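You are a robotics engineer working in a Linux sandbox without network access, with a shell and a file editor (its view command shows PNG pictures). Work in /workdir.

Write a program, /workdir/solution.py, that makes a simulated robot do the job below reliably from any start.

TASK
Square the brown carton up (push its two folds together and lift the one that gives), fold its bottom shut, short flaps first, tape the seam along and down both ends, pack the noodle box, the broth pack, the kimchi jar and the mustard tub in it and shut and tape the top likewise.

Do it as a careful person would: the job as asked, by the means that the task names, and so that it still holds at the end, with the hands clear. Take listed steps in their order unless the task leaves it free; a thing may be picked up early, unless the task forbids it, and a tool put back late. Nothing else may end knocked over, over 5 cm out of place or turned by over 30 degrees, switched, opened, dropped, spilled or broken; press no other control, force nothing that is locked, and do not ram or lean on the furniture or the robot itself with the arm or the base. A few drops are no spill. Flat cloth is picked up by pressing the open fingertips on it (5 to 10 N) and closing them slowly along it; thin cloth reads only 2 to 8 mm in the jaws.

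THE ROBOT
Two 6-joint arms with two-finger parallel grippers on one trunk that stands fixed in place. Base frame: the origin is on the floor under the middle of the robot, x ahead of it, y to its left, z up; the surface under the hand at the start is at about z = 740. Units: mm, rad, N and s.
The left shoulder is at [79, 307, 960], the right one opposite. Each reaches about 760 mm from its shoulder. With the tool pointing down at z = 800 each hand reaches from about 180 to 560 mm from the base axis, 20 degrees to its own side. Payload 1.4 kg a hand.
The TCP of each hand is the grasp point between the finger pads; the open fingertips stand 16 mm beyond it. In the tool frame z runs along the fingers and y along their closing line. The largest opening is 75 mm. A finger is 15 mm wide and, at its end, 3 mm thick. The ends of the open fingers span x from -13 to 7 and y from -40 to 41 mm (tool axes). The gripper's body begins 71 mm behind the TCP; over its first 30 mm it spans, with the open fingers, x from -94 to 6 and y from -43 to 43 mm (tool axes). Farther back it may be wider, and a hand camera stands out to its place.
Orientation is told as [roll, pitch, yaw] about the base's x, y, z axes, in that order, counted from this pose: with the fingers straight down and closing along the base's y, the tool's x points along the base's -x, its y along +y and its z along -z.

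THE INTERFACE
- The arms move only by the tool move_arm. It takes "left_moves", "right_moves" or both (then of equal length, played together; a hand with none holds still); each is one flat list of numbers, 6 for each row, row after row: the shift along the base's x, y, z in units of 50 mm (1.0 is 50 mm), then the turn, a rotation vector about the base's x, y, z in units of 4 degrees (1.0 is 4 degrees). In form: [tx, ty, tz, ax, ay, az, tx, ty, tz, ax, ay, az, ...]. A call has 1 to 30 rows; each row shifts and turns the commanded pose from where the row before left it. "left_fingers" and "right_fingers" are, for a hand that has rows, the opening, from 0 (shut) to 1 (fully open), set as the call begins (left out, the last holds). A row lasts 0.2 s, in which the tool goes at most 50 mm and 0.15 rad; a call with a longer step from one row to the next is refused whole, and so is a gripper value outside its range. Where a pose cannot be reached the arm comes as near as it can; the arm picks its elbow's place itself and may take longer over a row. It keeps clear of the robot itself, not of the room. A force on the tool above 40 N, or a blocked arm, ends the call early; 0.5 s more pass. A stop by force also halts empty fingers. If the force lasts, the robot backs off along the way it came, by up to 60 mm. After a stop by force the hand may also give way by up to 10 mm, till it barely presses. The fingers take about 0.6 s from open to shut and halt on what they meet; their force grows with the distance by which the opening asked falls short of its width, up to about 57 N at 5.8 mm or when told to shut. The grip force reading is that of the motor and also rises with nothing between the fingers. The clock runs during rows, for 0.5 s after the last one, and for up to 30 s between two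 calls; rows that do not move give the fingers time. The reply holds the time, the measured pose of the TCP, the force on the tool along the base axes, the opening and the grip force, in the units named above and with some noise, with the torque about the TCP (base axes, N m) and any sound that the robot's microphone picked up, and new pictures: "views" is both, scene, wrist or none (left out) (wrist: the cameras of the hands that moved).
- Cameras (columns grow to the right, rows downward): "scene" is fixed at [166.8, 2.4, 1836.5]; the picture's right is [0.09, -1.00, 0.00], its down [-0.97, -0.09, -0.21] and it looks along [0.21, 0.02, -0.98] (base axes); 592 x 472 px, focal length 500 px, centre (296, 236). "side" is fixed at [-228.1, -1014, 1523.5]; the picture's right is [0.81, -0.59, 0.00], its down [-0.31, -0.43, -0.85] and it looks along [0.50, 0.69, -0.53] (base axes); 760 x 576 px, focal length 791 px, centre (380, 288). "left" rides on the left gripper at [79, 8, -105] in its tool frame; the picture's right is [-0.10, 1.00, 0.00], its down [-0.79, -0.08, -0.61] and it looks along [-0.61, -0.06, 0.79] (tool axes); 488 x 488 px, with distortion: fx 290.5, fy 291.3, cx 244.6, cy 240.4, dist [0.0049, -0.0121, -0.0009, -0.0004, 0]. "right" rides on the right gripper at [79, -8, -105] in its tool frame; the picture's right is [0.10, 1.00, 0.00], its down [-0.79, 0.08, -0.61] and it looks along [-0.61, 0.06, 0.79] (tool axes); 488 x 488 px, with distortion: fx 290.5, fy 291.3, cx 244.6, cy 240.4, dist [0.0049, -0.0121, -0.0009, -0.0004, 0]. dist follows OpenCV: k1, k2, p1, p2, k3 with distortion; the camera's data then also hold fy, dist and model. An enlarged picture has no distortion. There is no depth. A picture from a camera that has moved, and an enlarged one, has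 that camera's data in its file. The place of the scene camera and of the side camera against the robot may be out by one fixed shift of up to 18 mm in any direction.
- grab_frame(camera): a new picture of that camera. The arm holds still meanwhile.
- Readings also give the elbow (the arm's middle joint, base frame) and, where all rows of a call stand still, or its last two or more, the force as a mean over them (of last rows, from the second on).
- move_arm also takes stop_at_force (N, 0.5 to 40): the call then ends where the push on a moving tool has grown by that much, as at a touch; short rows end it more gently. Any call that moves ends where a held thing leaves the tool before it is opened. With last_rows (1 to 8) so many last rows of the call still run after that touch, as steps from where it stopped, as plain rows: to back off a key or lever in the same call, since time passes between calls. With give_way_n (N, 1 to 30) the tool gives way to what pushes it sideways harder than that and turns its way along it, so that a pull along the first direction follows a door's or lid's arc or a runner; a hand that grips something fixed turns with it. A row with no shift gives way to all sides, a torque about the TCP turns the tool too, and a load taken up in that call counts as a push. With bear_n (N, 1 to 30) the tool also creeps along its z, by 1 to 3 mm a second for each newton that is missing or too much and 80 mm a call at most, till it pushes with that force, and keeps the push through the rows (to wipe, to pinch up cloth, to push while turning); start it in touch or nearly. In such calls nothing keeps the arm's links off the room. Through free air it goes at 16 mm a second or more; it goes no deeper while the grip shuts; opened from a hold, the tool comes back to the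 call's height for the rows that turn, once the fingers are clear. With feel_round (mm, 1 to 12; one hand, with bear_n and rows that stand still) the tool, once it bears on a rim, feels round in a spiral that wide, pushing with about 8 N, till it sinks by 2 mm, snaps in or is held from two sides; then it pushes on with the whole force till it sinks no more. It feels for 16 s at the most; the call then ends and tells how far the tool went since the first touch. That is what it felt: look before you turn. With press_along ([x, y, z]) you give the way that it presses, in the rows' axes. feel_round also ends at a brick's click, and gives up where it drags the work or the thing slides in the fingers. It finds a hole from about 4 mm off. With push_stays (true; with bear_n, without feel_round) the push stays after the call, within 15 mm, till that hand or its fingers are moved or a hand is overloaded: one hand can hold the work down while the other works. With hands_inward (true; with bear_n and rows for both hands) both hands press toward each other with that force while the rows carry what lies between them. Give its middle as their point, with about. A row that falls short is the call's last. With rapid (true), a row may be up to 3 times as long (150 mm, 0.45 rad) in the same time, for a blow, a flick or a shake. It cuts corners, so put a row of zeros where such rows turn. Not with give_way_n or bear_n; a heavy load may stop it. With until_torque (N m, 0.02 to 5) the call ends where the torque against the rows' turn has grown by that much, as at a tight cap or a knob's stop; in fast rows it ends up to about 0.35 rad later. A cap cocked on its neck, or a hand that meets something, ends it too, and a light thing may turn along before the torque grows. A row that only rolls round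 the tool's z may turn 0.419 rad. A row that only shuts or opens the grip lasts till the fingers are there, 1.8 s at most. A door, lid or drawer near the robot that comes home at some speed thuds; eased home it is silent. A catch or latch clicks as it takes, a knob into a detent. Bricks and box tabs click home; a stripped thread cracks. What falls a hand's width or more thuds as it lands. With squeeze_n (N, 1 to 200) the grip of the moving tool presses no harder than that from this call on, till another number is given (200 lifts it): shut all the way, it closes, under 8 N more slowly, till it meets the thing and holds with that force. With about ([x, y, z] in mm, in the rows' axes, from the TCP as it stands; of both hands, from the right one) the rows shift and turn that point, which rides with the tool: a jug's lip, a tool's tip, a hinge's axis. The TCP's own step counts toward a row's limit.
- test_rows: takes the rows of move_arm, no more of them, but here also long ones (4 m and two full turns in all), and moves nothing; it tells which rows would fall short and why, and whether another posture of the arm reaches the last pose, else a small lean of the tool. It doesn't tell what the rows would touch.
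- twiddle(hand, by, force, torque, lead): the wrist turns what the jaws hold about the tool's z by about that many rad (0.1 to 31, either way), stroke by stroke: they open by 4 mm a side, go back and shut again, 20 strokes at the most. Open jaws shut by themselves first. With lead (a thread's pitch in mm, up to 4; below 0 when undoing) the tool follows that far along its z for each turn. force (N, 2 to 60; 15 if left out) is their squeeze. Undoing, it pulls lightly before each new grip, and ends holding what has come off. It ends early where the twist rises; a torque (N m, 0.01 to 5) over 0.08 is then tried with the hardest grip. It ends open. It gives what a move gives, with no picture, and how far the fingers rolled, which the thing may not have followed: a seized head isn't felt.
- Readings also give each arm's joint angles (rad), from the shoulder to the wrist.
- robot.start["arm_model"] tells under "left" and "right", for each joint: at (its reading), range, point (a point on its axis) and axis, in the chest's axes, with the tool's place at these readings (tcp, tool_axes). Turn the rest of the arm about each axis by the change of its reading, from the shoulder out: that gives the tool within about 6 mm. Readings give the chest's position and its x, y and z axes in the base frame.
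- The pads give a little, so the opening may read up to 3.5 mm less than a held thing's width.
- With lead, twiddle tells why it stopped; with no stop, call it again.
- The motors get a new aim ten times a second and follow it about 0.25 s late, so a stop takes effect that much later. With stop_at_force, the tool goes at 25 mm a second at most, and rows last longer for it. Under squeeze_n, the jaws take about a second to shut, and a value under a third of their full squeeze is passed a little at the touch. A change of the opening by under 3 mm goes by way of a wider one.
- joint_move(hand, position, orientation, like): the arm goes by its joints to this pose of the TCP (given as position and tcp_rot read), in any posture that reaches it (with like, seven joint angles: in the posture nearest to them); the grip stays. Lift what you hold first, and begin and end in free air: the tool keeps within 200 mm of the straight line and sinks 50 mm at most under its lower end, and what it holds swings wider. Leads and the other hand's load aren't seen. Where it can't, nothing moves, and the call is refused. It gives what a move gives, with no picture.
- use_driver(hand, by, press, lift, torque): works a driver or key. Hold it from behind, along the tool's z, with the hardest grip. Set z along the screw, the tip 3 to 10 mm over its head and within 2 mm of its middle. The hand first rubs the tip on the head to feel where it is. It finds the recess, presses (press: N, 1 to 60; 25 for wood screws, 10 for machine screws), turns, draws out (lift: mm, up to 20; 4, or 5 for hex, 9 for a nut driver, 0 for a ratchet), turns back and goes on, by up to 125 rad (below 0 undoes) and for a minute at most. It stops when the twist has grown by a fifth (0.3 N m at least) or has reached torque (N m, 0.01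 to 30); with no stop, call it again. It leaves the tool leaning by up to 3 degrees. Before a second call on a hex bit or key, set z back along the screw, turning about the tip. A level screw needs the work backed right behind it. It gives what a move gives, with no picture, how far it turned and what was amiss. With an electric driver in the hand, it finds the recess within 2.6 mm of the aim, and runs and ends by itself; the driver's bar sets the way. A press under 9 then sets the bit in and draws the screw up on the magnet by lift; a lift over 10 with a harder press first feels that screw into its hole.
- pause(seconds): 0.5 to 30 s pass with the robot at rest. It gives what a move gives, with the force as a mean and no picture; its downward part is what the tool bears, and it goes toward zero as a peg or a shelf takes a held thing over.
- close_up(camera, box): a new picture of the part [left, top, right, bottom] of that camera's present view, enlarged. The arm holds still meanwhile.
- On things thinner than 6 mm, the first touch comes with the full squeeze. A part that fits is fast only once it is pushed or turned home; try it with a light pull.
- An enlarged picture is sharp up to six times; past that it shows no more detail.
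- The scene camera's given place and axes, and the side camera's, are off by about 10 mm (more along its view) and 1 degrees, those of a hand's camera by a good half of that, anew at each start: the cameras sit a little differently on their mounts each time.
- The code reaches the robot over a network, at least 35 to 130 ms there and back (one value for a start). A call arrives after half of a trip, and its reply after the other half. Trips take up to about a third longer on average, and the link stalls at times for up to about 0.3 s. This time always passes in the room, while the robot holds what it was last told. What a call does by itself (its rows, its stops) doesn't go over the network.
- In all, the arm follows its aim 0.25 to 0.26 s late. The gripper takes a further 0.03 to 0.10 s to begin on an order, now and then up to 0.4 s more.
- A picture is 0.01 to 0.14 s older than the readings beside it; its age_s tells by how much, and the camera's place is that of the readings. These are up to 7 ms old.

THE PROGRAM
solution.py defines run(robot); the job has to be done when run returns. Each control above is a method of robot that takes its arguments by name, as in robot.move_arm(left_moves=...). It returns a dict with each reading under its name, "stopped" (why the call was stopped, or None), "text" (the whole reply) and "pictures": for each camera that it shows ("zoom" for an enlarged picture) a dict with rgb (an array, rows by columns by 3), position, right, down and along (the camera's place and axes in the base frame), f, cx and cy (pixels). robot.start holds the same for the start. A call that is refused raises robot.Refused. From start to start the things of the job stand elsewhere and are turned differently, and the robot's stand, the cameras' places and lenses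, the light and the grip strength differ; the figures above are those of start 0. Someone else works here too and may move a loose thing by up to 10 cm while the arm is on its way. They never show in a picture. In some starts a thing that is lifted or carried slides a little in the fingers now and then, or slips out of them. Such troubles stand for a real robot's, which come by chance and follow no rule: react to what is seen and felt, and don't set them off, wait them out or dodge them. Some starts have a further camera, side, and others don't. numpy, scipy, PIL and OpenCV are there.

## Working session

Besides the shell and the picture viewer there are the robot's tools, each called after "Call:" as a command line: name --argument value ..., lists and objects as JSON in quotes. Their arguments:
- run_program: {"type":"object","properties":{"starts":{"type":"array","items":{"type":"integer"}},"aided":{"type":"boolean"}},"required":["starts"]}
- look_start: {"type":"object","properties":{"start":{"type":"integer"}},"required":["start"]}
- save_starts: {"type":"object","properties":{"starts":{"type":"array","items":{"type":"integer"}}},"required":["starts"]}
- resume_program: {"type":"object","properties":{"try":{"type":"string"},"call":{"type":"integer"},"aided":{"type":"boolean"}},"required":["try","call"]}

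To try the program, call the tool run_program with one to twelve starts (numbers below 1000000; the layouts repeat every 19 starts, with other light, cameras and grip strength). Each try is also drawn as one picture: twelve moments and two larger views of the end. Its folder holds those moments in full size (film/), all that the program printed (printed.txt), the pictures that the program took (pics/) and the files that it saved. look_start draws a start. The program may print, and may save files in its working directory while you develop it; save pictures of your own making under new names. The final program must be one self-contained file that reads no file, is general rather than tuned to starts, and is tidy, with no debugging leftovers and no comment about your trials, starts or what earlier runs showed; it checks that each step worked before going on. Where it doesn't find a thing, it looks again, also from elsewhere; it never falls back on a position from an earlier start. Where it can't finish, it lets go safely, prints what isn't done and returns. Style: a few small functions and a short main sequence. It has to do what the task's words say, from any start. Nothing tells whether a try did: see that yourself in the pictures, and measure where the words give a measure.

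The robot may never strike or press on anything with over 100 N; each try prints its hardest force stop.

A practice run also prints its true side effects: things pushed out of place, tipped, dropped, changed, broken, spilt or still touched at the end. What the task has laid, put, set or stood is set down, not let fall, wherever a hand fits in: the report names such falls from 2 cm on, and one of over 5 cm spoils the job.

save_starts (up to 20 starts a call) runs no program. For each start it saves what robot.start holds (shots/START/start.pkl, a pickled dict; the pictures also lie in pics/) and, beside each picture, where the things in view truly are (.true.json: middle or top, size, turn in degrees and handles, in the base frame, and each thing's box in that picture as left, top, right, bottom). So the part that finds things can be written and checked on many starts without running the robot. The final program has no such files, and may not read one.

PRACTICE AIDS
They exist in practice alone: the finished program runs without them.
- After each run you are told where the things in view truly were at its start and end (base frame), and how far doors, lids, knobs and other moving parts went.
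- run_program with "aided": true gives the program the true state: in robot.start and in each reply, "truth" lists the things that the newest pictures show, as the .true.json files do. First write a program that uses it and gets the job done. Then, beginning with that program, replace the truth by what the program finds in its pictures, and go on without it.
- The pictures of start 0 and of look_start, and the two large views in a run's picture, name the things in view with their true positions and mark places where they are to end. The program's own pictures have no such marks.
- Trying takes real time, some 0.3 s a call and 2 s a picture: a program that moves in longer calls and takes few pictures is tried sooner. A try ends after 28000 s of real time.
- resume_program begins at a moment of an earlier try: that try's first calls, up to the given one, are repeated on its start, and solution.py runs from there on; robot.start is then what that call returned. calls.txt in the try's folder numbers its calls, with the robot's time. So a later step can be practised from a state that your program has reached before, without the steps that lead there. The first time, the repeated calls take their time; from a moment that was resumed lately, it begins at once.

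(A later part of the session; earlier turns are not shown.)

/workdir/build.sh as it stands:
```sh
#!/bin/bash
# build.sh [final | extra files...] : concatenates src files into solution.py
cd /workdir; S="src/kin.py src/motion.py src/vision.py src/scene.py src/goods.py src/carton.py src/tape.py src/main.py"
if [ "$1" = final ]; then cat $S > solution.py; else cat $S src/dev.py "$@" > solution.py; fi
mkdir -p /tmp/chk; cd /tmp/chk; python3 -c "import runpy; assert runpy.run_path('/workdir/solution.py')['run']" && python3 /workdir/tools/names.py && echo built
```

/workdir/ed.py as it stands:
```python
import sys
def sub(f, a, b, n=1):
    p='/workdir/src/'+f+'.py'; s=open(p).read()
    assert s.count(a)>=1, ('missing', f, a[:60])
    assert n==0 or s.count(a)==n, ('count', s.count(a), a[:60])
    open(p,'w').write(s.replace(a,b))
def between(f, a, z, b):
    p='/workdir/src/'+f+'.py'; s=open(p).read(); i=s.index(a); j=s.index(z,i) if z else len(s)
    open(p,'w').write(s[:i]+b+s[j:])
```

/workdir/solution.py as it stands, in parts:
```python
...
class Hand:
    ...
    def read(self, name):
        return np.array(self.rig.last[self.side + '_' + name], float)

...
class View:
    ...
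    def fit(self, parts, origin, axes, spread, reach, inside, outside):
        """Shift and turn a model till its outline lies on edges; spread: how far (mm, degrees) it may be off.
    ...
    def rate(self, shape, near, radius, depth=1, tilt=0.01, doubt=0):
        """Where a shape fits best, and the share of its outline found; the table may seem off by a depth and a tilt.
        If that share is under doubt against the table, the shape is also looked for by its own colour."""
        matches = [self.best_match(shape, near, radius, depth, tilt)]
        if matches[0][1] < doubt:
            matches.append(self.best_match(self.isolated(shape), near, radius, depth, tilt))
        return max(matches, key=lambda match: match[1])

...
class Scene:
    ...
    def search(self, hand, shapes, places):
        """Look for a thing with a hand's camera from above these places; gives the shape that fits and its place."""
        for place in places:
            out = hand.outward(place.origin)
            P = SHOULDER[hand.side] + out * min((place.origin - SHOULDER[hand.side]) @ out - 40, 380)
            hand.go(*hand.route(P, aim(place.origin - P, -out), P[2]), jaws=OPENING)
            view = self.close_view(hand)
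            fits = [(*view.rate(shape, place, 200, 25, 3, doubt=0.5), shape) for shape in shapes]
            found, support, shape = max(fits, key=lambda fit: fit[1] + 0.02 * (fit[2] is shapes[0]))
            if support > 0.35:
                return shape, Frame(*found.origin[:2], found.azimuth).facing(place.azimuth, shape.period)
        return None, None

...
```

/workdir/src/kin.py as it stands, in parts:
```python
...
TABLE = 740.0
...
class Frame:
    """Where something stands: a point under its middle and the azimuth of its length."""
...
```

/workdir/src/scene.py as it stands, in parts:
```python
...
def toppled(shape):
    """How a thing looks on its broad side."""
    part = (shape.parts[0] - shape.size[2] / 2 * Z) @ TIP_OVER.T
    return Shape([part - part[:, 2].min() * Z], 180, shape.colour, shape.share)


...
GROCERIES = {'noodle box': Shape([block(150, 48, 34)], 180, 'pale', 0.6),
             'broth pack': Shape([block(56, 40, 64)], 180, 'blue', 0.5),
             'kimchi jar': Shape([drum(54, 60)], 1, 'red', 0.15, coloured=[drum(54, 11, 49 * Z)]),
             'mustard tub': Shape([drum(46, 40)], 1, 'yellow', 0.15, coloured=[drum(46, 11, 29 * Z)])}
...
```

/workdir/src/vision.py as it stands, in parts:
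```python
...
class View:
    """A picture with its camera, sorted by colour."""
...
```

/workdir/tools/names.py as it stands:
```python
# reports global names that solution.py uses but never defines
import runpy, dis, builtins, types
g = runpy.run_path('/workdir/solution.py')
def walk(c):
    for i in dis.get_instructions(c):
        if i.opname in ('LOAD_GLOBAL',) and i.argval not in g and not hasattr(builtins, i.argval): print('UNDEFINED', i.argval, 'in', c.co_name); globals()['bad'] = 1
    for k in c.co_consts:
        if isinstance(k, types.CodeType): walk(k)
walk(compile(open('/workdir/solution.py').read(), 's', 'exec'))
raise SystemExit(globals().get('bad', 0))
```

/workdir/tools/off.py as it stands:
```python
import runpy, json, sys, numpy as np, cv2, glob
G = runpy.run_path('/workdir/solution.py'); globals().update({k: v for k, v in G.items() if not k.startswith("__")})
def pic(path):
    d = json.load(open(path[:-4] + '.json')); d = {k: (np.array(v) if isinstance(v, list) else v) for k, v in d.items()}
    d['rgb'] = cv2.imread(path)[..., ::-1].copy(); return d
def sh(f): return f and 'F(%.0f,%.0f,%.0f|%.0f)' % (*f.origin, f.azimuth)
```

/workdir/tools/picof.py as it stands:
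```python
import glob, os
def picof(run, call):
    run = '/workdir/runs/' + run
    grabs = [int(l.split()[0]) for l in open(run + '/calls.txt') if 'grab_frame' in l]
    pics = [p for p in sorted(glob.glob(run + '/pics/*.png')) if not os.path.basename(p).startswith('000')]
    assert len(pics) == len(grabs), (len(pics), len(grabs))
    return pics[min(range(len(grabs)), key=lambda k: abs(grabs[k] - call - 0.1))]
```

View /workdir/view/a.png

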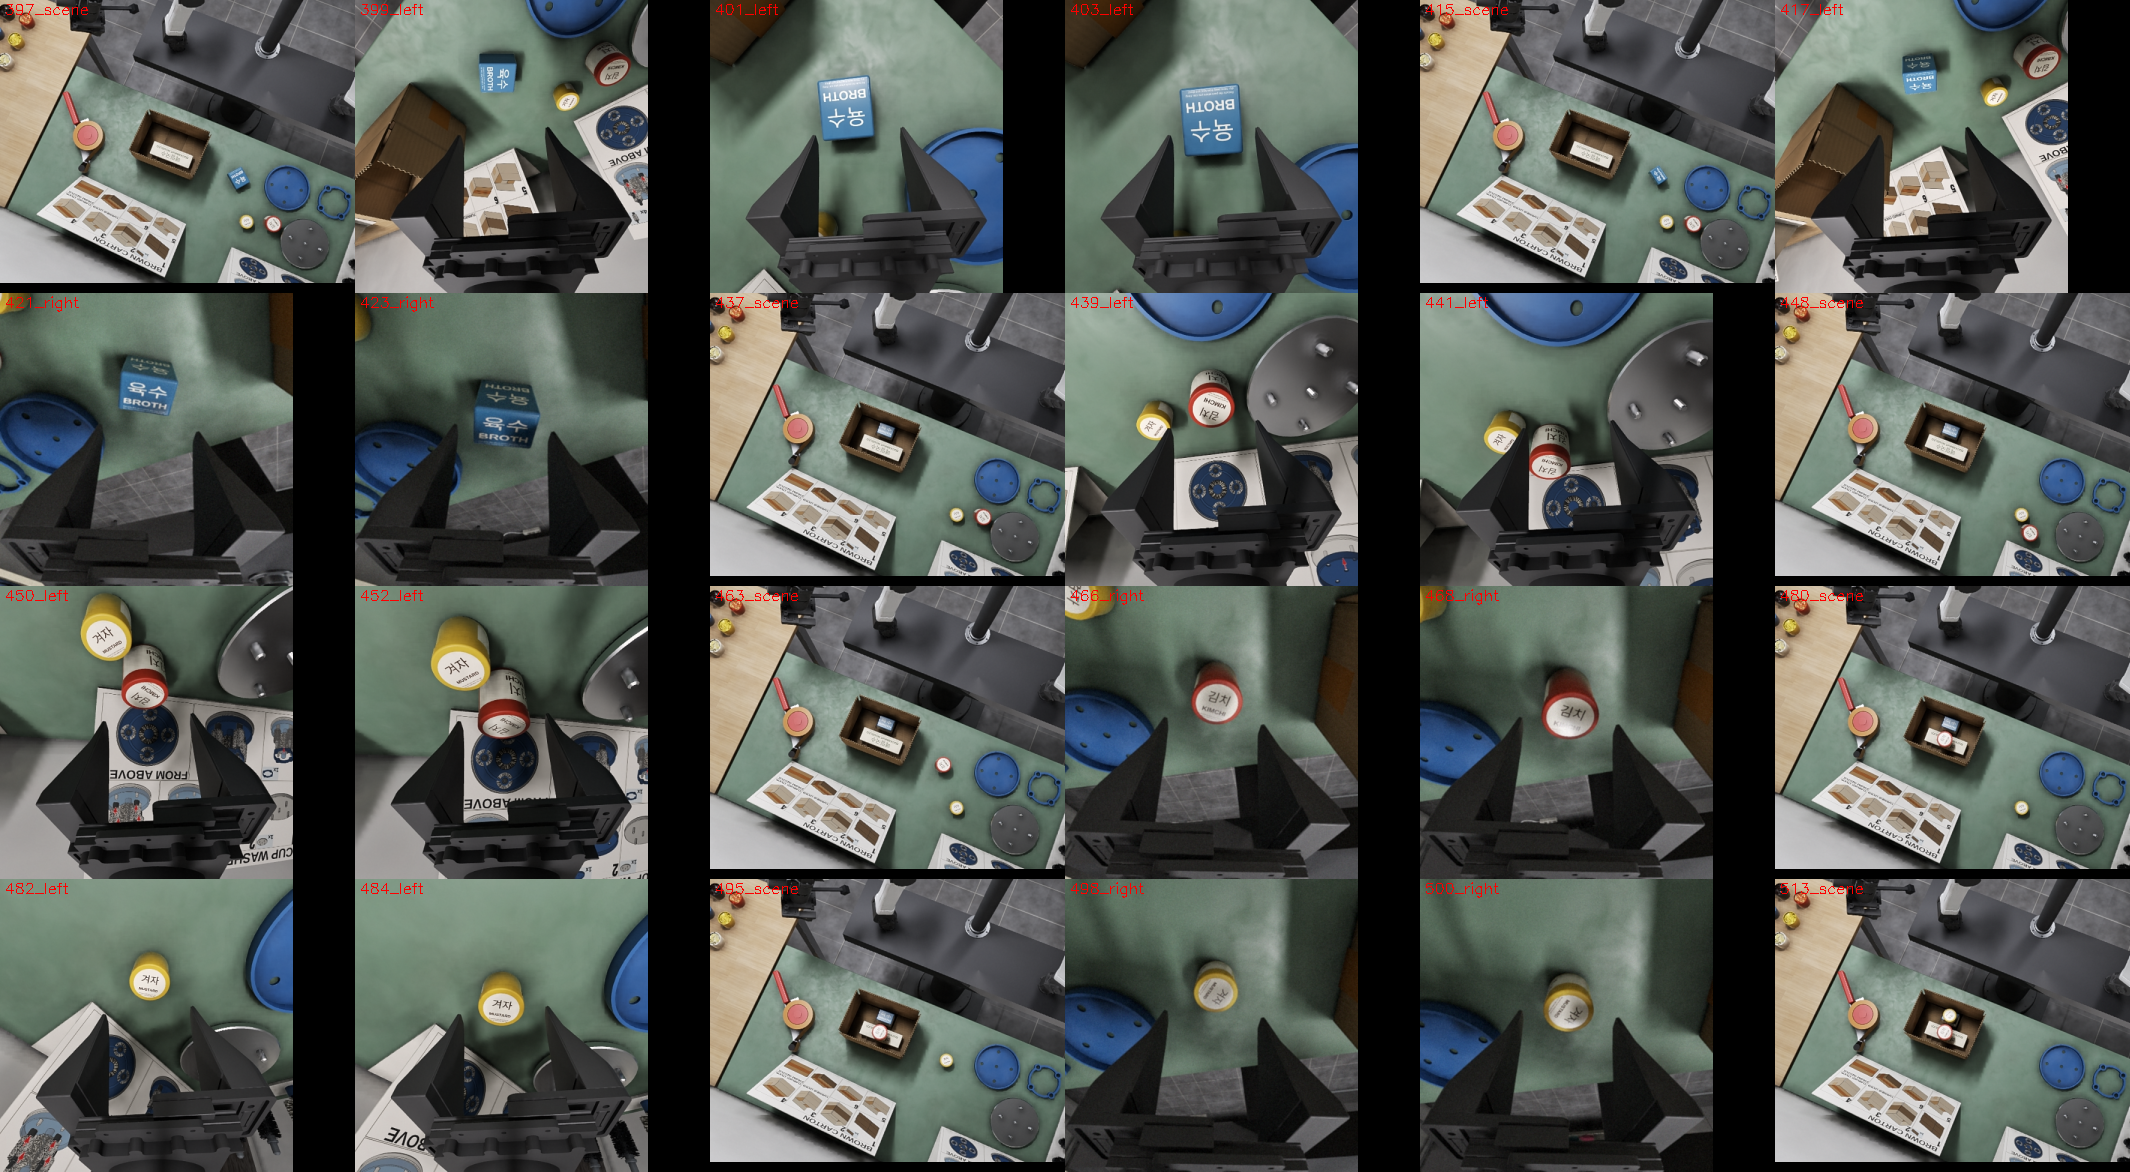

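```bash
cd /workdir; python3 - <<'E'
exec(open('/workdir/ed.py').read())
sub('scene', """        \"\"\"Look for a thing with a hand's camera from above these places; gives the shape that fits and its place.\"\"\"
        for place in places:""", """        \"\"\"Look for a thing with a hand's camera from above these places; gives the shape that fits and its place.
        The last scene picture helps to choose among the shapes.\"\"\"
        def merit(found, support, shape):
            return support + 0.02 * (shape is shapes[0]) + 0.5 * self.view.rate(shape, found, 45)[1]

        for place in places:""")
sub('scene', """            found, support, shape = max(fits, key=lambda fit: fit[1] + 0.02 * (fit[2] is shapes[0]))
            if support > 0.35:
                return""", """            fits = [fit for fit in fits if fit[1] > 0.35]
            if fits:
                found, _, shape = max(fits, key=lambda fit: merit(*fit))
                return""")
E
./build.sh final; grep -n "search(" solution.py; sed -n 296,400p runs/088_start124/calls.txt | grep -n "grab" | head -30; cat runs/088_start124/pics/399_left.json | head -c 600
```

```text
built
726:    def search(self, hand, shapes, places):
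978:        shape, scene.things[name] = scene.search(scene.rig.left, [usual, *looks], [likeliest, *places])
1480:        self.place = self.home = self.search(Frame(scene.edge.at(150)[0], scene.carton.origin[1] - 300))
1483:    def search(self, near):
1484:        _, found = self.scene.search(self.hand, [GUN], [near.moved(a, b) for b in (0, -120, 120) for a in (0, 120)])
1493:        seen = self.scene.close_view(hand).find(GUN, place, 130, 20, 3) or self.search(place)
1537:            self.place = self.search(self.place.moved(*self.WEIGHT_AT[:2] / 2)).facing(ready.azimuth + 30, 360)
7:302 665.8 s grab_frame
9:304 671.9 s grab_frame
11:306 673.5 s grab_frame
22:317 692.9 s grab_frame
24:319 698.0 s grab_frame
28:323 709.7 s grab_frame
30:325 711.5 s grab_frame
40:335 731.1 s grab_frame
42:337 735.6 s grab_frame
45:340 744.2 s grab_frame
52:347 754.1 s grab_frame
54:349 761.9 s grab_frame
56:351 763.7 s grab_frame
66:361 783.5 s grab_frame
68:363 788.0 s grab_frame
70:365 793.0 s grab_frame
72:367 794.7 s grab_frame
84:379 819.5 s grab_frame
86:381 823.8 s grab_frame
90:385 836.9 s grab_frame
92:387 838.5 s grab_frame
105:400 869.6 s grab_frame
{"position": [289.0, 173.4, 1064.2], "right": [0.5859, 0.8102, 0.018], "down": [0.5341, -0.4028, 0.7433], "along": [0.6094, -0.4259, -0.6687], "f": 290.5, "cx": 244.6, "cy": 240.4, "fy": 291.3, "dist": [0.0049, -0.0121, -0.0009, -0.0004, 0], "model": "radial", "age_s": 0.027}
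```

```bash
cd /workdir; cat > /tmp/t5.py <<'E'
import sys, time; sys.path.insert(0,'/workdir/tools')
exec(open('/workdir/tools/off.py').read())
from picof import picof
import os
for st in (124,120,121,123,125,117,119):
    run='088_start%d'%st
    pics=[p for p in sorted(glob.glob('/workdir/runs/%s/pics/*.png'%run)) if not os.path.basename(p).startswith('000')]
    last=None
    for p in pics:
        if p.endswith('scene.png'): last=p; continue
        if not p.endswith('left.png'): continue
        d=pic(p)
        if d['position'][2]<1030: continue
        v=View(d); s=View(pic(last))
        near=d['position']+d['along']*(TABLE-d['position'][2])/d['along'][2]
        for name in ('broth pack','kimchi jar','mustard tub'):
            out=[]
            for shape in (GROCERIES[name], toppled(GROCERIES[name])):
                f,sup=v.rate(shape,Frame(*near[:2]),200,25,3,doubt=0.5)
                t=time.time()
                ss=s.rate(shape,f,45)[1] if f else 0
                out.append('%.2f+%.2f/2=%.2f'%(sup,ss,sup+ss/2))
            print(st,os.path.basename(p),name,out,sh(f),'%.2fs'%(time.time()-t))
E
python3 /tmp/t5.py
```

```text
124 112_left.png broth pack ['0.00+0.00/2=0.00', '0.00+0.00/2=0.00'] None 0.00s
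124 112_left.png kimchi jar ['0.00+0.00/2=0.00', '0.00+0.00/2=0.00'] None 0.00s
124 112_left.png mustard tub ['0.00+0.00/2=0.00', '0.00+0.00/2=0.00'] None 0.00s
124 354_left.png broth pack ['0.00+0.00/2=0.00', '0.00+0.00/2=0.00'] None 0.00s
124 354_left.png kimchi jar ['0.00+0.00/2=0.00', '0.00+0.00/2=0.00'] None 0.00s
124 354_left.png mustard tub ['0.00+0.00/2=0.00', '0.00+0.00/2=0.00'] None 0.00s
124 373_left.png broth pack ['0.00+0.00/2=0.00', '1.16+1.09/2=1.71'] F(410,82,734|-127) 0.05s
124 373_left.png kimchi jar ['0.00+0.00/2=0.00', '0.00+0.00/2=0.00'] None 0.00s
124 373_left.png mustard tub ['0.26+0.00/2=0.26', '0.46+0.00/2=0.46'] F(400,-71,745|-178) 0.02s
124 399_left.png broth pack ['1.06+0.70/2=1.41', '1.24+1.12/2=1.80'] F(410,82,733|53) 0.05s
124 399_left.png kimchi jar ['0.00+0.00/2=0.00', '0.00+0.00/2=0.00'] None 0.00s
124 399_left.png mustard tub ['0.94+0.88/2=1.38', '0.82+0.97/2=1.31'] F(533,166,730|-3) 0.05s
124 417_left.png broth pack ['1.17+1.04/2=1.69', '1.01+0.66/2=1.34'] F(413,70,726|57) 0.04s
124 417_left.png kimchi jar ['0.00+0.00/2=0.00', '0.00+0.00/2=0.00'] None 0.00s
124 417_left.png mustard tub ['0.35+0.00/2=0.35', '0.45+0.00/2=0.45'] F(398,-70,745|2) 0.03s
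121 297_left.png broth pack ['0.79+1.00/2=1.29', '0.49+0.55/2=0.77'] F(540,74,749|157) 0.04s
121 297_left.png kimchi jar ['0.00+0.00/2=0.00', '0.00+0.00/2=0.00'] None 0.00s
121 297_left.png mustard tub ['0.60+0.00/2=0.60', '0.50+0.00/2=0.50'] F(425,-75,738|0) 0.02s
121 388_left.png broth pack ['0.00+0.00/2=0.00', '0.00+0.00/2=0.00'] None 0.00s
121 388_left.png kimchi jar ['1.09+1.17/2=1.68', '0.66+0.55/2=0.94'] F(451,131,732|149) 0.05s
121 388_left.png mustard tub ['1.05+0.93/2=1.51', '1.04+0.91/2=1.49'] F(580,147,742|0) 0.05s
121 456_left.png broth pack ['0.00+0.00/2=0.00', '0.00+0.00/2=0.00'] None 0.00s
121 456_left.png kimchi jar ['0.00+0.00/2=0.00', '0.00+0.00/2=0.00'] None 0.00s
121 456_left.png mustard tub ['1.06+0.96/2=1.54', '0.91+0.97/2=1.39'] F(444,67,737|131) 0.04s
123 374_left.png broth pack ['0.00+0.00/2=0.00', '0.00+0.00/2=0.00'] None 0.00s
123 374_left.png kimchi jar ['1.12+0.50/2=1.38', '0.55+0.45/2=0.77'] F(422,78,726|-10) 0.05s
123 374_left.png mustard tub ['0.50+0.00/2=0.50', '0.53+0.00/2=0.53'] F(404,-79,744|17) 0.02s
125 323_left.png broth pack ['0.00+0.00/2=0.00', '0.00+0.00/2=0.00'] None 0.00s
125 323_left.png kimchi jar ['0.00+0.00/2=0.00', '0.00+0.00/2=0.00'] None 0.00s
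125 323_left.png mustard tub ['0.44+0.00/2=0.44', '0.49+0.00/2=0.49'] F(442,-83,746|-0) 0.02s
```

```bash
cd /workdir; ./build.sh final && cp solution.py old/solution_089.py && rm -rf old/src_089 && cp -r src old/src_089; awk 'length>120' solution.py | wc -l
```

```text
built
0
```

Call:
run_program --starts '[126,127,128,129,130,131,132,133,134,135,136,137]' --aided false

```text
start 126: the program ran to its end; ended at 1148 s after 516 calls; force stops 0; side effects: none; picture: runs/089_start126/film.png
truly, at the start (base frame, mm): brown carton middle [523.0, -176.0, 742.0], turned -90.0 degrees; noodle box middle [423.0, 11.0, 757.0], turned -6.0 degrees; brown carton inside top [474.0, -176.0, 818.0], turned -90.0 degrees; broth pack middle [664.0, 64.0, 772.0], turned -131.0 degrees; kimchi jar middle [407.0, 102.0, 770.0], turned -3.0 degrees; mustard tub middle [571.0, 70.0, 760.0], turned -36.0 degrees; tie ring middle [408.0, 435.0, 746.0], turned -45.0 degrees; brown carton back bottom flap middle [430.0, -327.0, 751.0], turned to 0.0 degrees (shut 90.0, open 0.0); brown carton front bottom flap middle [429.0, -177.0, 742.0], turned to 0.0 degrees (shut 90.0, open 0.0); brown carton left bottom flap middle [433.0, -141.0, 748.0], turned to 0.0 degrees (shut 90.0, open 0.0); brown carton right bottom flap middle [434.0, -362.0, 744.0], turned to -0.0 degrees (shut 90.0, open 0.0); splash pan middle [425.0, 260.0, 749.0], turned -78.0 degrees; brown carton back wall middle [524.0, -326.0, 751.0], turned to 178.0 degrees (shut 90.0, open 0.0); brown carton left wall middle [523.0, -141.0, 748.0], turned to 2.0 degrees (shut 90.0, open 0.0); brown carton right wall middle [524.0, -361.0, 744.0], turned to 2.0 degrees (shut 90.0, open 0.0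); cup washer foot middle [585.0, 385.0, 759.0], turned -90.0 degrees
truly, at the end (base frame, mm): brown carton middle [479.0, -83.0, 797.0], turned -40.0 degrees; noodle box middle [448.0, -130.0, 764.0], turned 137.0 degrees; brown carton inside top [430.0, -142.0, 748.0], turned -40.0 degrees; broth pack middle [412.0, -167.0, 775.0], turned 139.0 degrees; kimchi jar middle [450.0, -126.0, 811.0], turned -23.0 degrees; mustard tub middle [405.0, -174.0, 827.0], turned -146.0 degrees; tie ring middle [408.0, 435.0, 746.0], turned -45.0 degrees; red tape gun middle [507.0, -521.0, 769.0], turned -3.0 degrees; brown carton back wall middle [385.0, -204.0, 797.0], turned to 92.5 degrees (shut 90.0, open 0.0); splash pan middle [425.0, 260.0, 749.0], turned -78.0 degrees; kimchi pot middle [215.0, -895.0, 763.0], turned -90.0 degrees; brown carton back top flap middle [410.0, -175.0, 853.0], turned to 90.2 degrees (shut 90.0, open 0.0)
truly, parts that move: brown carton back bottom flap turns from 90 (shut) to 0 (open) degrees: 0 at the start, -35.8 to 90.8 on the way, 90 at the end; brown carton front bottom flap turns from 90 (shut) to 0 (open) degrees: 0 at the start, -1.4 to 90.6 on the way, 90 at the end; brown carton left bottom flap turns from 90 (shut) to 0 (open) degrees: 0 at the start, 0 to 162.4 on the way, 89.7 at the end; brown carton right bottom flap turns from 90 (shut) to 0 (open) degrees: -0 at the start, -0 to 161.1 on the way, 89.7 at the end; brown carton back wall turns from 90 (shut) to 0 (open) degrees: 178 at the start, 45 to 178 on the way, 92.5 at the end; brown carton left wall turns from 90 (shut) to 0 (open) degrees: 2 at the start, 2 to 135 on the way, 87.5 at the end; brown carton right wall turns from 90 (shut) to 0 (open) degrees: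 2 at the start, 2 to 135 on the way, 87.5 at the end; brown carton left top flap turns from 90 (shut) to 0 (open) degrees: 0 at the start, 0 to 160.4 on the way, 96.8 at the end

start 127: the program ran to its end; ended at 1167 s after 528 calls; force stops 0; side effects: none; picture: runs/089_start127/film.png
truly, at the start (base frame, mm): brown carton middle [449.0, -106.0, 742.0], turned -99.0 degrees; noodle box middle [390.0, 156.0, 757.0], turned 3.0 degrees; brown carton inside top [400.0, -99.0, 818.0], turned -99.0 degrees; broth pack middle [420.0, 87.0, 772.0], turned 168.0 degrees; kimchi jar middle [580.0, 58.0, 770.0], turned 4.0 degrees; mustard tub middle [569.0, 207.0, 760.0], turned 83.0 degrees; brown carton front bottom flap middle [356.0, -92.0, 742.0], turned to 0.0 degrees (shut 90.0, open 0.0); brown carton back bottom flap middle [333.0, -240.0, 751.0], turned to 0.0 degrees (shut 90.0, open 0.0); brown carton left bottom flap middle [365.0, -58.0, 748.0], turned to 0.0 degrees (shut 90.0, open 0.0); brown carton right bottom flap middle [331.0, -275.0, 744.0], turned to -0.0 degrees (shut 90.0, open 0.0); brown carton back wall middle [425.0, -255.0, 751.0], turned to 178.0 degrees (shut 90.0, open 0.0); brown carton left wall middle [454.0, -72.0, 748.0], turned to 2.0 degrees (shut 90.0, open 0.0); splash pan middle [375.0, 310.0, 749.0], turned -78.0 degrees; brown carton right wall middle [420.0, -289.0, 744.0], turned to 2.0 degrees (shut 90.0, open 0.0); brown carton front top flap middle [541.0, -121.0, 742.0], turned to 0.0 degrees (shut 90.0, open 0.0); brown carton left top flap middle [543.0, -86.0, 748.0], turned to 0.0 degrees (shut 90.0, open 0.0)
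truly, at the end (base frame, mm): brown carton middle [445.0, -109.0, 797.0], turned -39.0 degrees; noodle box middle [411.0, -147.0, 764.0], turned 142.0 degrees; brown carton inside top [397.0, -168.0, 748.0], turned -39.0 degrees; broth pack middle [368.0, -202.0, 777.0], turned 141.0 degrees; kimchi jar middle [409.0, -153.0, 811.0], turned -33.0 degrees; mustard tub middle [372.0, -199.0, 829.0], turned -25.0 degrees; tie ring middle [358.0, 485.0, 746.0], turned -45.0 degrees; red tape gun middle [442.0, -473.0, 769.0], turned -3.0 degrees; splash pan middle [375.0, 310.0, 749.0], turned -78.0 degrees; kimchi pot middle [165.0, -845.0, 763.0], turned -90.0 degrees; pickled radish pot middle [255.0, -845.0, 763.0], turned -90.0 degrees; brown carton back wall middle [353.0, -232.0, 797.0], turned to 92.6 degrees (shut 90.0, open 0.0); brown carton back top flap middle [377.0, -202.0, 853.0], turned to 90.3 degrees (shut 90.0, open 0.0); bean sprout pot middle [345.0, -845.0, 763.0], turned -90.0 degrees
truly, parts that move: brown carton front bottom flap turns from 90 (shut) to 0 (open) degrees: 0 at the start, 0 to 90.5 on the way, 90 at the end; brown carton back bottom flap turns from 90 (shut) to 0 (open) degrees: 0 at the start, -30.4 to 90.5 on the way, 90 at the end; brown carton left bottom flap turns from 90 (shut) to 0 (open) degrees: 0 at the start, 0 to 158.6 on the way, 89.7 at the end; brown carton right bottom flap turns from 90 (shut) to 0 (open) degrees: -0 at the start, -0 to 159.3 on the way, 89.7 at the end; brown carton back wall turns from 90 (shut) to 0 (open) degrees: 178 at the start, 45 to 178 on the way, 92.6 at the end; brown carton left wall turns from 90 (shut) to 0 (open) degrees: 2 at the start, 2 to 135 on the way, 87.4 at the end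; brown carton right wall turns from 90 (shut) to 0 (open) degrees: 2 at the start, 2 to 135 on the way, 87.4 at the end; brown carton front top flap turns from 90 (shut) to 0 (open) degrees: 0 at the start, -28 to 90.4 on the way, 90.4 at the end
Mishap: the broth pack is not where it was

start 128: the program ran to its end; ended at 1120 s after 507 calls; force stops 1, the hardest at 42 N; side effects: none; picture: runs/089_start128/film.png
truly, at the start (base frame, mm): brown carton middle [421.0, -81.0, 742.0], turned -80.0 degrees; noodle box middle [388.0, 186.0, 757.0], turned -2.0 degrees; brown carton inside top [373.0, -90.0, 818.0], turned -80.0 degrees; broth pack middle [364.0, 107.0, 772.0], turned -45.0 degrees; kimchi jar middle [534.0, 184.0, 770.0], turned -59.0 degrees; mustard tub middle [548.0, 276.0, 760.0], turned -20.0 degrees; brown carton front bottom flap middle [329.0, -97.0, 742.0], turned to 0.0 degrees (shut 90.0, open 0.0); brown carton left bottom flap middle [327.0, -62.0, 748.0], turned to 0.0 degrees (shut 90.0, open 0.0); brown carton back bottom flap middle [354.0, -245.0, 751.0], turned to 0.0 degrees (shut 90.0, open 0.0); brown carton left wall middle [416.0, -47.0, 748.0], turned to 2.0 degrees (shut 90.0, open 0.0); brown carton right bottom flap middle [364.0, -279.0, 744.0], turned to -0.0 degrees (shut 90.0, open 0.0); brown carton back wall middle [447.0, -229.0, 751.0], turned to 178.0 degrees (shut 90.0, open 0.0); brown carton right wall middle [453.0, -264.0, 744.0], turned to 2.0 degrees (shut 90.0, open 0.0); tie ring middle [358.0, 535.0, 746.0], turned -45.0 degrees; brown carton left top flap middle [504.0, -32.0, 748.0], turned to 0.0 degrees (shut 90.0, open 0.0); brown carton front top flap middle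 [514.0, -66.0, 742.0], turned to 0.0 degrees (shut 90.0, open 0.0)
truly, at the end (base frame, mm): brown carton middle [462.0, -106.0, 797.0], turned -43.0 degrees; noodle box middle [422.0, -147.0, 764.0], turned -44.0 degrees; brown carton inside top [409.0, -161.0, 748.0], turned -43.0 degrees; broth pack middle [382.0, -192.0, 775.0], turned 138.0 degrees; kimchi jar middle [426.0, -145.0, 811.0], turned -82.0 degrees; mustard tub middle [387.0, -194.0, 827.0], turned -133.0 degrees; tie ring middle [358.0, 535.0, 746.0], turned -45.0 degrees; splash pan middle [375.0, 360.0, 749.0], turned -78.0 degrees; kimchi pot middle [165.0, -795.0, 763.0], turned -90.0 degrees; pickled radish pot middle [255.0, -795.0, 763.0], turned -90.0 degrees; bean sprout pot middle [345.0, -795.0, 763.0], turned -90.0 degrees; brown carton back wall middle [360.0, -221.0, 797.0], turned to 91.9 degrees (shut 90.0, open 0.0); brown carton back top flap middle [386.0, -193.0, 853.0], turned to 90.3 degrees (shut 90.0, open 0.0); cup washer foot middle [535.0, 485.0, 759.0], turned -90.0 degrees; black bean pot middle [165.0, -885.0, 763.0], turned -90.0 degrees; seaweed pot middle [255.0, -885.0, 763.0], turned -90.0 degrees
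truly, parts that move: brown carton front bottom flap turns from 90 (shut) to 0 (open) degrees: 0 at the start, -10.8 to 90.8 on the way, 90 at the end; brown carton left bottom flap turns from 90 (shut) to 0 (open) degrees: 0 at the start, -0.8 to 161.7 on the way, 89.7 at the end; brown carton back bottom flap turns from 90 (shut) to 0 (open) degrees: 0 at the start, -32.3 to 90.5 on the way, 90 at the end; brown carton left wall turns from 90 (shut) to 0 (open) degrees: 2 at the start, 2 to 135 on the way, 88.1 at the end; brown carton right bottom flap turns from 90 (shut) to 0 (open) degrees: -0 at the start, -0 to 158.3 on the way, 89.7 at the end; brown carton back wall turns from 90 (shut) to 0 (open) degrees: 178 at the start, 45 to 178 on the way, 91.9 at the end; brown carton right wall turns from 90 (shut) to 0 (open) degrees: 2 at the start, 2 to 135 on the way, 88.1 at the end; brown carton left top flap turns from 90 (shut) to 0 (open) degrees: 0 at the start, -0.2 to 152.7 on the way, 93.4 at the end
Mishap: a short flap would not go in
Mishap: the noodle box is not where it was

start 129: the program ran to its end; ended at 1026 s after 476 calls; force stops 0; side effects: none; picture: runs/089_start129/film.png
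truly, at the start (base frame, mm): brown carton middle [350.0, -75.0, 742.0], turned -90.0 degrees; noodle box middle [262.0, 141.0, 757.0], turned 130.0 degrees; brown carton inside top [300.0, -75.0, 818.0], turned -90.0 degrees; broth pack middle [524.0, 200.0, 772.0], turned -65.0 degrees; kimchi jar middle [439.0, 129.0, 770.0], turned 57.0 degrees; mustard tub middle [421.0, 262.0, 760.0], turned -29.0 degrees; brown carton left bottom flap middle [260.0, -40.0, 748.0], turned to 0.0 degrees (shut 90.0, open 0.0); brown carton front bottom flap middle [256.0, -75.0, 742.0], turned to 0.0 degrees (shut 90.0, open 0.0); brown carton left wall middle [350.0, -40.0, 748.0], turned to 2.0 degrees (shut 90.0, open 0.0); tie ring middle [258.0, 535.0, 746.0], turned -45.0 degrees; brown carton back bottom flap middle [256.0, -225.0, 751.0], turned to 0.0 degrees (shut 90.0, open 0.0); brown carton back wall middle [350.0, -225.0, 751.0], turned to 178.0 degrees (shut 90.0, open 0.0); splash pan middle [275.0, 360.0, 749.0], turned -78.0 degrees; brown carton left top flap middle [440.0, -40.0, 748.0], turned to 0.0 degrees (shut 90.0, open 0.0); brown carton front top flap middle [444.0, -75.0, 742.0], turned to 0.0 degrees (shut 90.0, open 0.0); cup washer foot middle [435.0, 485.0, 759.0], turned -90.0 degrees
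truly, at the end (base frame, mm): brown carton middle [447.0, -99.0, 797.0], turned -37.0 degrees; noodle box middle [414.0, -146.0, 764.0], turned 142.0 degrees; brown carton inside top [401.0, -160.0, 748.0], turned -37.0 degrees; broth pack middle [378.0, -193.0, 775.0], turned 142.0 degrees; kimchi jar middle [415.0, -153.0, 811.0], turned -160.0 degrees; mustard tub middle [382.0, -192.0, 827.0], turned 84.0 degrees; tie ring middle [258.0, 535.0, 746.0], turned -45.0 degrees; red tape gun middle [367.0, -449.0, 769.0], turned 7.0 degrees; splash pan middle [275.0, 360.0, 749.0], turned -78.0 degrees; pickled radish pot middle [155.0, -795.0, 763.0], turned -90.0 degrees; bean sprout pot middle [245.0, -795.0, 763.0], turned -90.0 degrees; cup washer foot middle [435.0, 485.0, 759.0], turned -90.0 degrees; kimchi pot middle [65.0, -795.0, 763.0], turned -90.0 degrees; brown carton back wall middle [361.0, -226.0, 797.0], turned to 92.5 degrees (shut 90.0, open 0.0); brown carton back top flap middle [383.0, -195.0, 853.0], turned to 90.2 degrees (shut 90.0, open 0.0); seaweed pot middle [155.0, -885.0, 763.0], turned -90.0 degrees
truly, parts that move: brown carton left bottom flap turns from 90 (shut) to 0 (open) degrees: 0 at the start, 0 to 155.1 on the way, 89.7 at the end; brown carton front bottom flap turns from 90 (shut) to 0 (open) degrees: 0 at the start, -1.1 to 90.6 on the way, 90 at the end; brown carton left wall turns from 90 (shut) to 0 (open) degrees: 2 at the start, 2 to 135.1 on the way, 87.5 at the end; brown carton back bottom flap turns from 90 (shut) to 0 (open) degrees: 0 at the start, -35.3 to 90.5 on the way, 90 at the end; brown carton back wall turns from 90 (shut) to 0 (open) degrees: 178 at the start, 45 to 178 on the way, 92.5 at the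 end; brown carton left top flap turns from 90 (shut) to 0 (open) degrees: 0 at the start, 0 to 158.2 on the way, 95.7 at the end; brown carton front top flap turns from 90 (shut) to 0 (open) degrees: 0 at the start, -31.5 to 90.5 on the way, 90.5 at the end; brown carton back top flap turns from 90 (shut) to 0 (open) degrees: 0 at the start, -0.1 to 90.5 on the way, 90.2 at the end

start 130: the program ran to its end; ended at 1118 s after 498 calls; force stops 0; side effects: none; picture: runs/089_start130/film.png
truly, at the start (base frame, mm): brown carton middle [305.0, -181.0, 742.0], turned -86.0 degrees; noodle box middle [423.0, 191.0, 757.0], turned 87.0 degrees; brown carton inside top [256.0, -184.0, 818.0], turned -86.0 degrees; broth pack middle [367.0, 9.0, 772.0], turned 45.0 degrees; kimchi jar middle [210.0, 10.0, 770.0], turned 156.0 degrees; mustard tub middle [519.0, 44.0, 760.0], turned -37.0 degrees; brown carton back wall middle [317.0, -330.0, 751.0], turned to 178.0 degrees (shut 90.0, open 0.0); brown carton left wall middle [302.0, -146.0, 748.0], turned to 2.0 degrees (shut 90.0, open 0.0); brown carton front top flap middle [399.0, -173.0, 742.0], turned to 0.0 degrees (shut 90.0, open 0.0); brown carton back top flap middle [410.0, -323.0, 751.0], turned to 0.0 degrees (shut 90.0, open 0.0); brown carton front bottom flap middle [212.0, -188.0, 742.0], turned to 0.0 degrees (shut 90.0, open 0.0); brown carton back bottom flap middle [223.0, -337.0, 751.0], turned to 0.0 degrees (shut 90.0, open 0.0); brown carton left top flap middle [392.0, -139.0, 748.0], turned to 0.0 degrees (shut 90.0, open 0.0); brown carton left bottom flap middle [213.0, -153.0, 748.0], turned to 0.0 degrees (shut 90.0, open 0.0); red tape gun middle [351.0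, -503.0, 769.0], turned 6.0 degrees; splash pan middle [275.0, 260.0, 749.0], turned -78.0 degrees
truly, at the end (base frame, mm): brown carton middle [439.0, -110.0, 797.0], turned -38.0 degrees; noodle box middle [406.0, -154.0, 764.0], turned 140.0 degrees; brown carton inside top [391.0, -170.0, 748.0], turned -38.0 degrees; broth pack middle [363.0, -201.0, 777.0], turned 141.0 degrees; kimchi jar middle [402.0, -149.0, 811.0], turned -122.0 degrees; tie ring middle [258.0, 435.0, 746.0], turned -45.0 degrees; red tape gun middle [352.0, -513.0, 769.0], turned 8.0 degrees; splash pan middle [275.0, 260.0, 749.0], turned -78.0 degrees; brown carton back wall middle [348.0, -235.0, 797.0], turned to 92.6 degrees (shut 90.0, open 0.0); cup washer foot middle [435.0, 385.0, 759.0], turned -90.0 degrees; brown carton back top flap middle [372.0, -205.0, 853.0], turned to 90.2 degrees (shut 90.0, open 0.0); brown carton right top flap middle [450.0, -219.0, 846.0], turned to 94.9 degrees (shut 90.0, open 0.0); pickled radish pot middle [155.0, -895.0, 763.0], turned -90.0 degrees
truly, parts that move: brown carton back wall turns from 90 (shut) to 0 (open) degrees: 178 at the start, 45 to 178 on the way, 92.6 at the end; brown carton left wall turns from 90 (shut) to 0 (open) degrees: 2 at the start, 2 to 135.1 on the way, 87.4 at the end; brown carton front top flap turns from 90 (shut) to 0 (open) degrees: 0 at the start, -30.1 to 90.5 on the way, 90.5 at the end; brown carton back top flap turns from 90 (shut) to 0 (open) degrees: 0 at the start, -1.1 to 90.5 on the way, 90.2 at the end; brown carton front bottom flap turns from 90 (shut) to 0 (open) degrees: 0 at the start, -0.6 to 90.5 on the way, 90 at the end; brown carton back bottom flap turns from 90 (shut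) to 0 (open) degrees: 0 at the start, -32.2 to 90.6 on the way, 90 at the end; brown carton left top flap turns from 90 (shut) to 0 (open) degrees: 0 at the start, 0 to 158.6 on the way, 95.7 at the end; brown carton left bottom flap turns from 90 (shut) to 0 (open) degrees: 0 at the start, 0 to 158.2 on the way, 89.7 at the end
Mishap: the mustard tub is not where it was

start 131: the program ran to its end; ended at 1009 s after 487 calls; force stops 0; side effects: none; picture: runs/089_start131/film.png
truly, at the start (base frame, mm): brown carton middle [261.0, -154.0, 742.0], turned -74.0 degrees; noodle box middle [337.0, 89.0, 757.0], turned 82.0 degrees; brown carton inside top [213.0, -168.0, 818.0], turned -74.0 degrees; broth pack middle [252.0, 158.0, 772.0], turned -115.0 degrees; kimchi jar middle [449.0, 85.0, 770.0], turned -114.0 degrees; mustard tub middle [420.0, 224.0, 760.0], turned 29.0 degrees; brown carton back wall middle [302.0, -298.0, 751.0], turned to 178.0 degrees (shut 90.0, open 0.0); brown carton back top flap middle [392.0, -272.0, 751.0], turned to 0.0 degrees (shut 90.0, open 0.0); brown carton right wall middle [312.0, -332.0, 744.0], turned to 2.0 degrees (shut 90.0, open 0.0); brown carton right top flap middle [398.0, -307.0, 744.0], turned to -0.0 degrees (shut 90.0, open 0.0); brown carton back bottom flap middle [212.0, -324.0, 751.0], turned to 0.0 degrees (shut 90.0, open 0.0); brown carton front top flap middle [351.0, -128.0, 742.0], turned to 0.0 degrees (shut 90.0, open 0.0); brown carton left wall middle [251.0, -120.0, 748.0], turned to 2.0 degrees (shut 90.0, open 0.0); brown carton left top flap middle [337.0, -96.0, 748.0], turned to 0.0 degrees (shut 90.0, open 0.0); brown carton right bottom flap middle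 [225.0, -357.0, 744.0], turned to -0.0 degrees (shut 90.0, open 0.0); brown carton front bottom flap middle [171.0, -180.0, 742.0], turned to 0.0 degrees (shut 90.0, open 0.0)
truly, at the end (base frame, mm): brown carton middle [430.0, -118.0, 797.0], turned -35.0 degrees; noodle box middle [395.0, -160.0, 764.0], turned -34.0 degrees; brown carton inside top [386.0, -181.0, 748.0], turned -35.0 degrees; kimchi jar middle [403.0, -164.0, 811.0], turned -125.0 degrees; mustard tub middle [374.0, -215.0, 827.0], turned 144.0 degrees; tie ring middle [258.0, 485.0, 746.0], turned -45.0 degrees; red tape gun middle [376.0, -467.0, 769.0], turned 0.0 degrees; splash pan middle [275.0, 310.0, 749.0], turned -78.0 degrees; brown carton back wall middle [347.0, -247.0, 797.0], turned to 92.5 degrees (shut 90.0, open 0.0); cup washer foot middle [435.0, 435.0, 759.0], turned -90.0 degrees; brown carton back top flap middle [369.0, -216.0, 853.0], turned to 90.1 degrees (shut 90.0, open 0.0); pickled radish pot middle [155.0, -845.0, 763.0], turned -90.0 degrees; bean sprout pot middle [245.0, -845.0, 763.0], turned -90.0 degrees; kimchi pot middle [65.0, -845.0, 763.0], turned -90.0 degrees; brown carton right top flap middle [448.0, -226.0, 848.0], turned to 92.4 degrees (shut 90.0, open 0.0); brown carton left top flap middle [329.0, -139.0, 848.0], turned to 91.8 degrees (shut 90.0, open 0.0)
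truly, parts that move: brown carton back wall turns from 90 (shut) to 0 (open) degrees: 178 at the start, 45 to 178 on the way, 92.5 at the end; brown carton back top flap turns from 90 (shut) to 0 (open) degrees: 0 at the start, -0.9 to 90.5 on the way, 90.1 at the end; brown carton right wall turns from 90 (shut) to 0 (open) degrees: 2 at the start, 2 to 135 on the way, 87.5 at the end; brown carton right top flap turns from 90 (shut) to 0 (open) degrees: -0 at the start, -0 to 153.3 on the way, 92.4 at the end; brown carton back bottom flap turns from 90 (shut) to 0 (open) degrees: 0 at the start, -29.9 to 90.6 on the way, 90 at the end; brown carton front top flap turns from 90 (shut) to 0 (open) degrees: 0 at the start, -25.7 to 90.4 on the way, 90.4 at the end; brown carton left wall turns from 90 (shut) to 0 (open) degrees: 2 at the start, 2 to 135 on the way, 87.5 at the end; brown carton left top flap turns from 90 (shut) to 0 (open) degrees: 0 at the start, -1.2 to 152.3 on the way, 91.8 at the end
Mishap: the kimchi jar is not where it was

start 132: the program ran to its end; ended at 1269 s after 604 calls; force stops 0; side effects: none; picture: runs/089_start132/film.png
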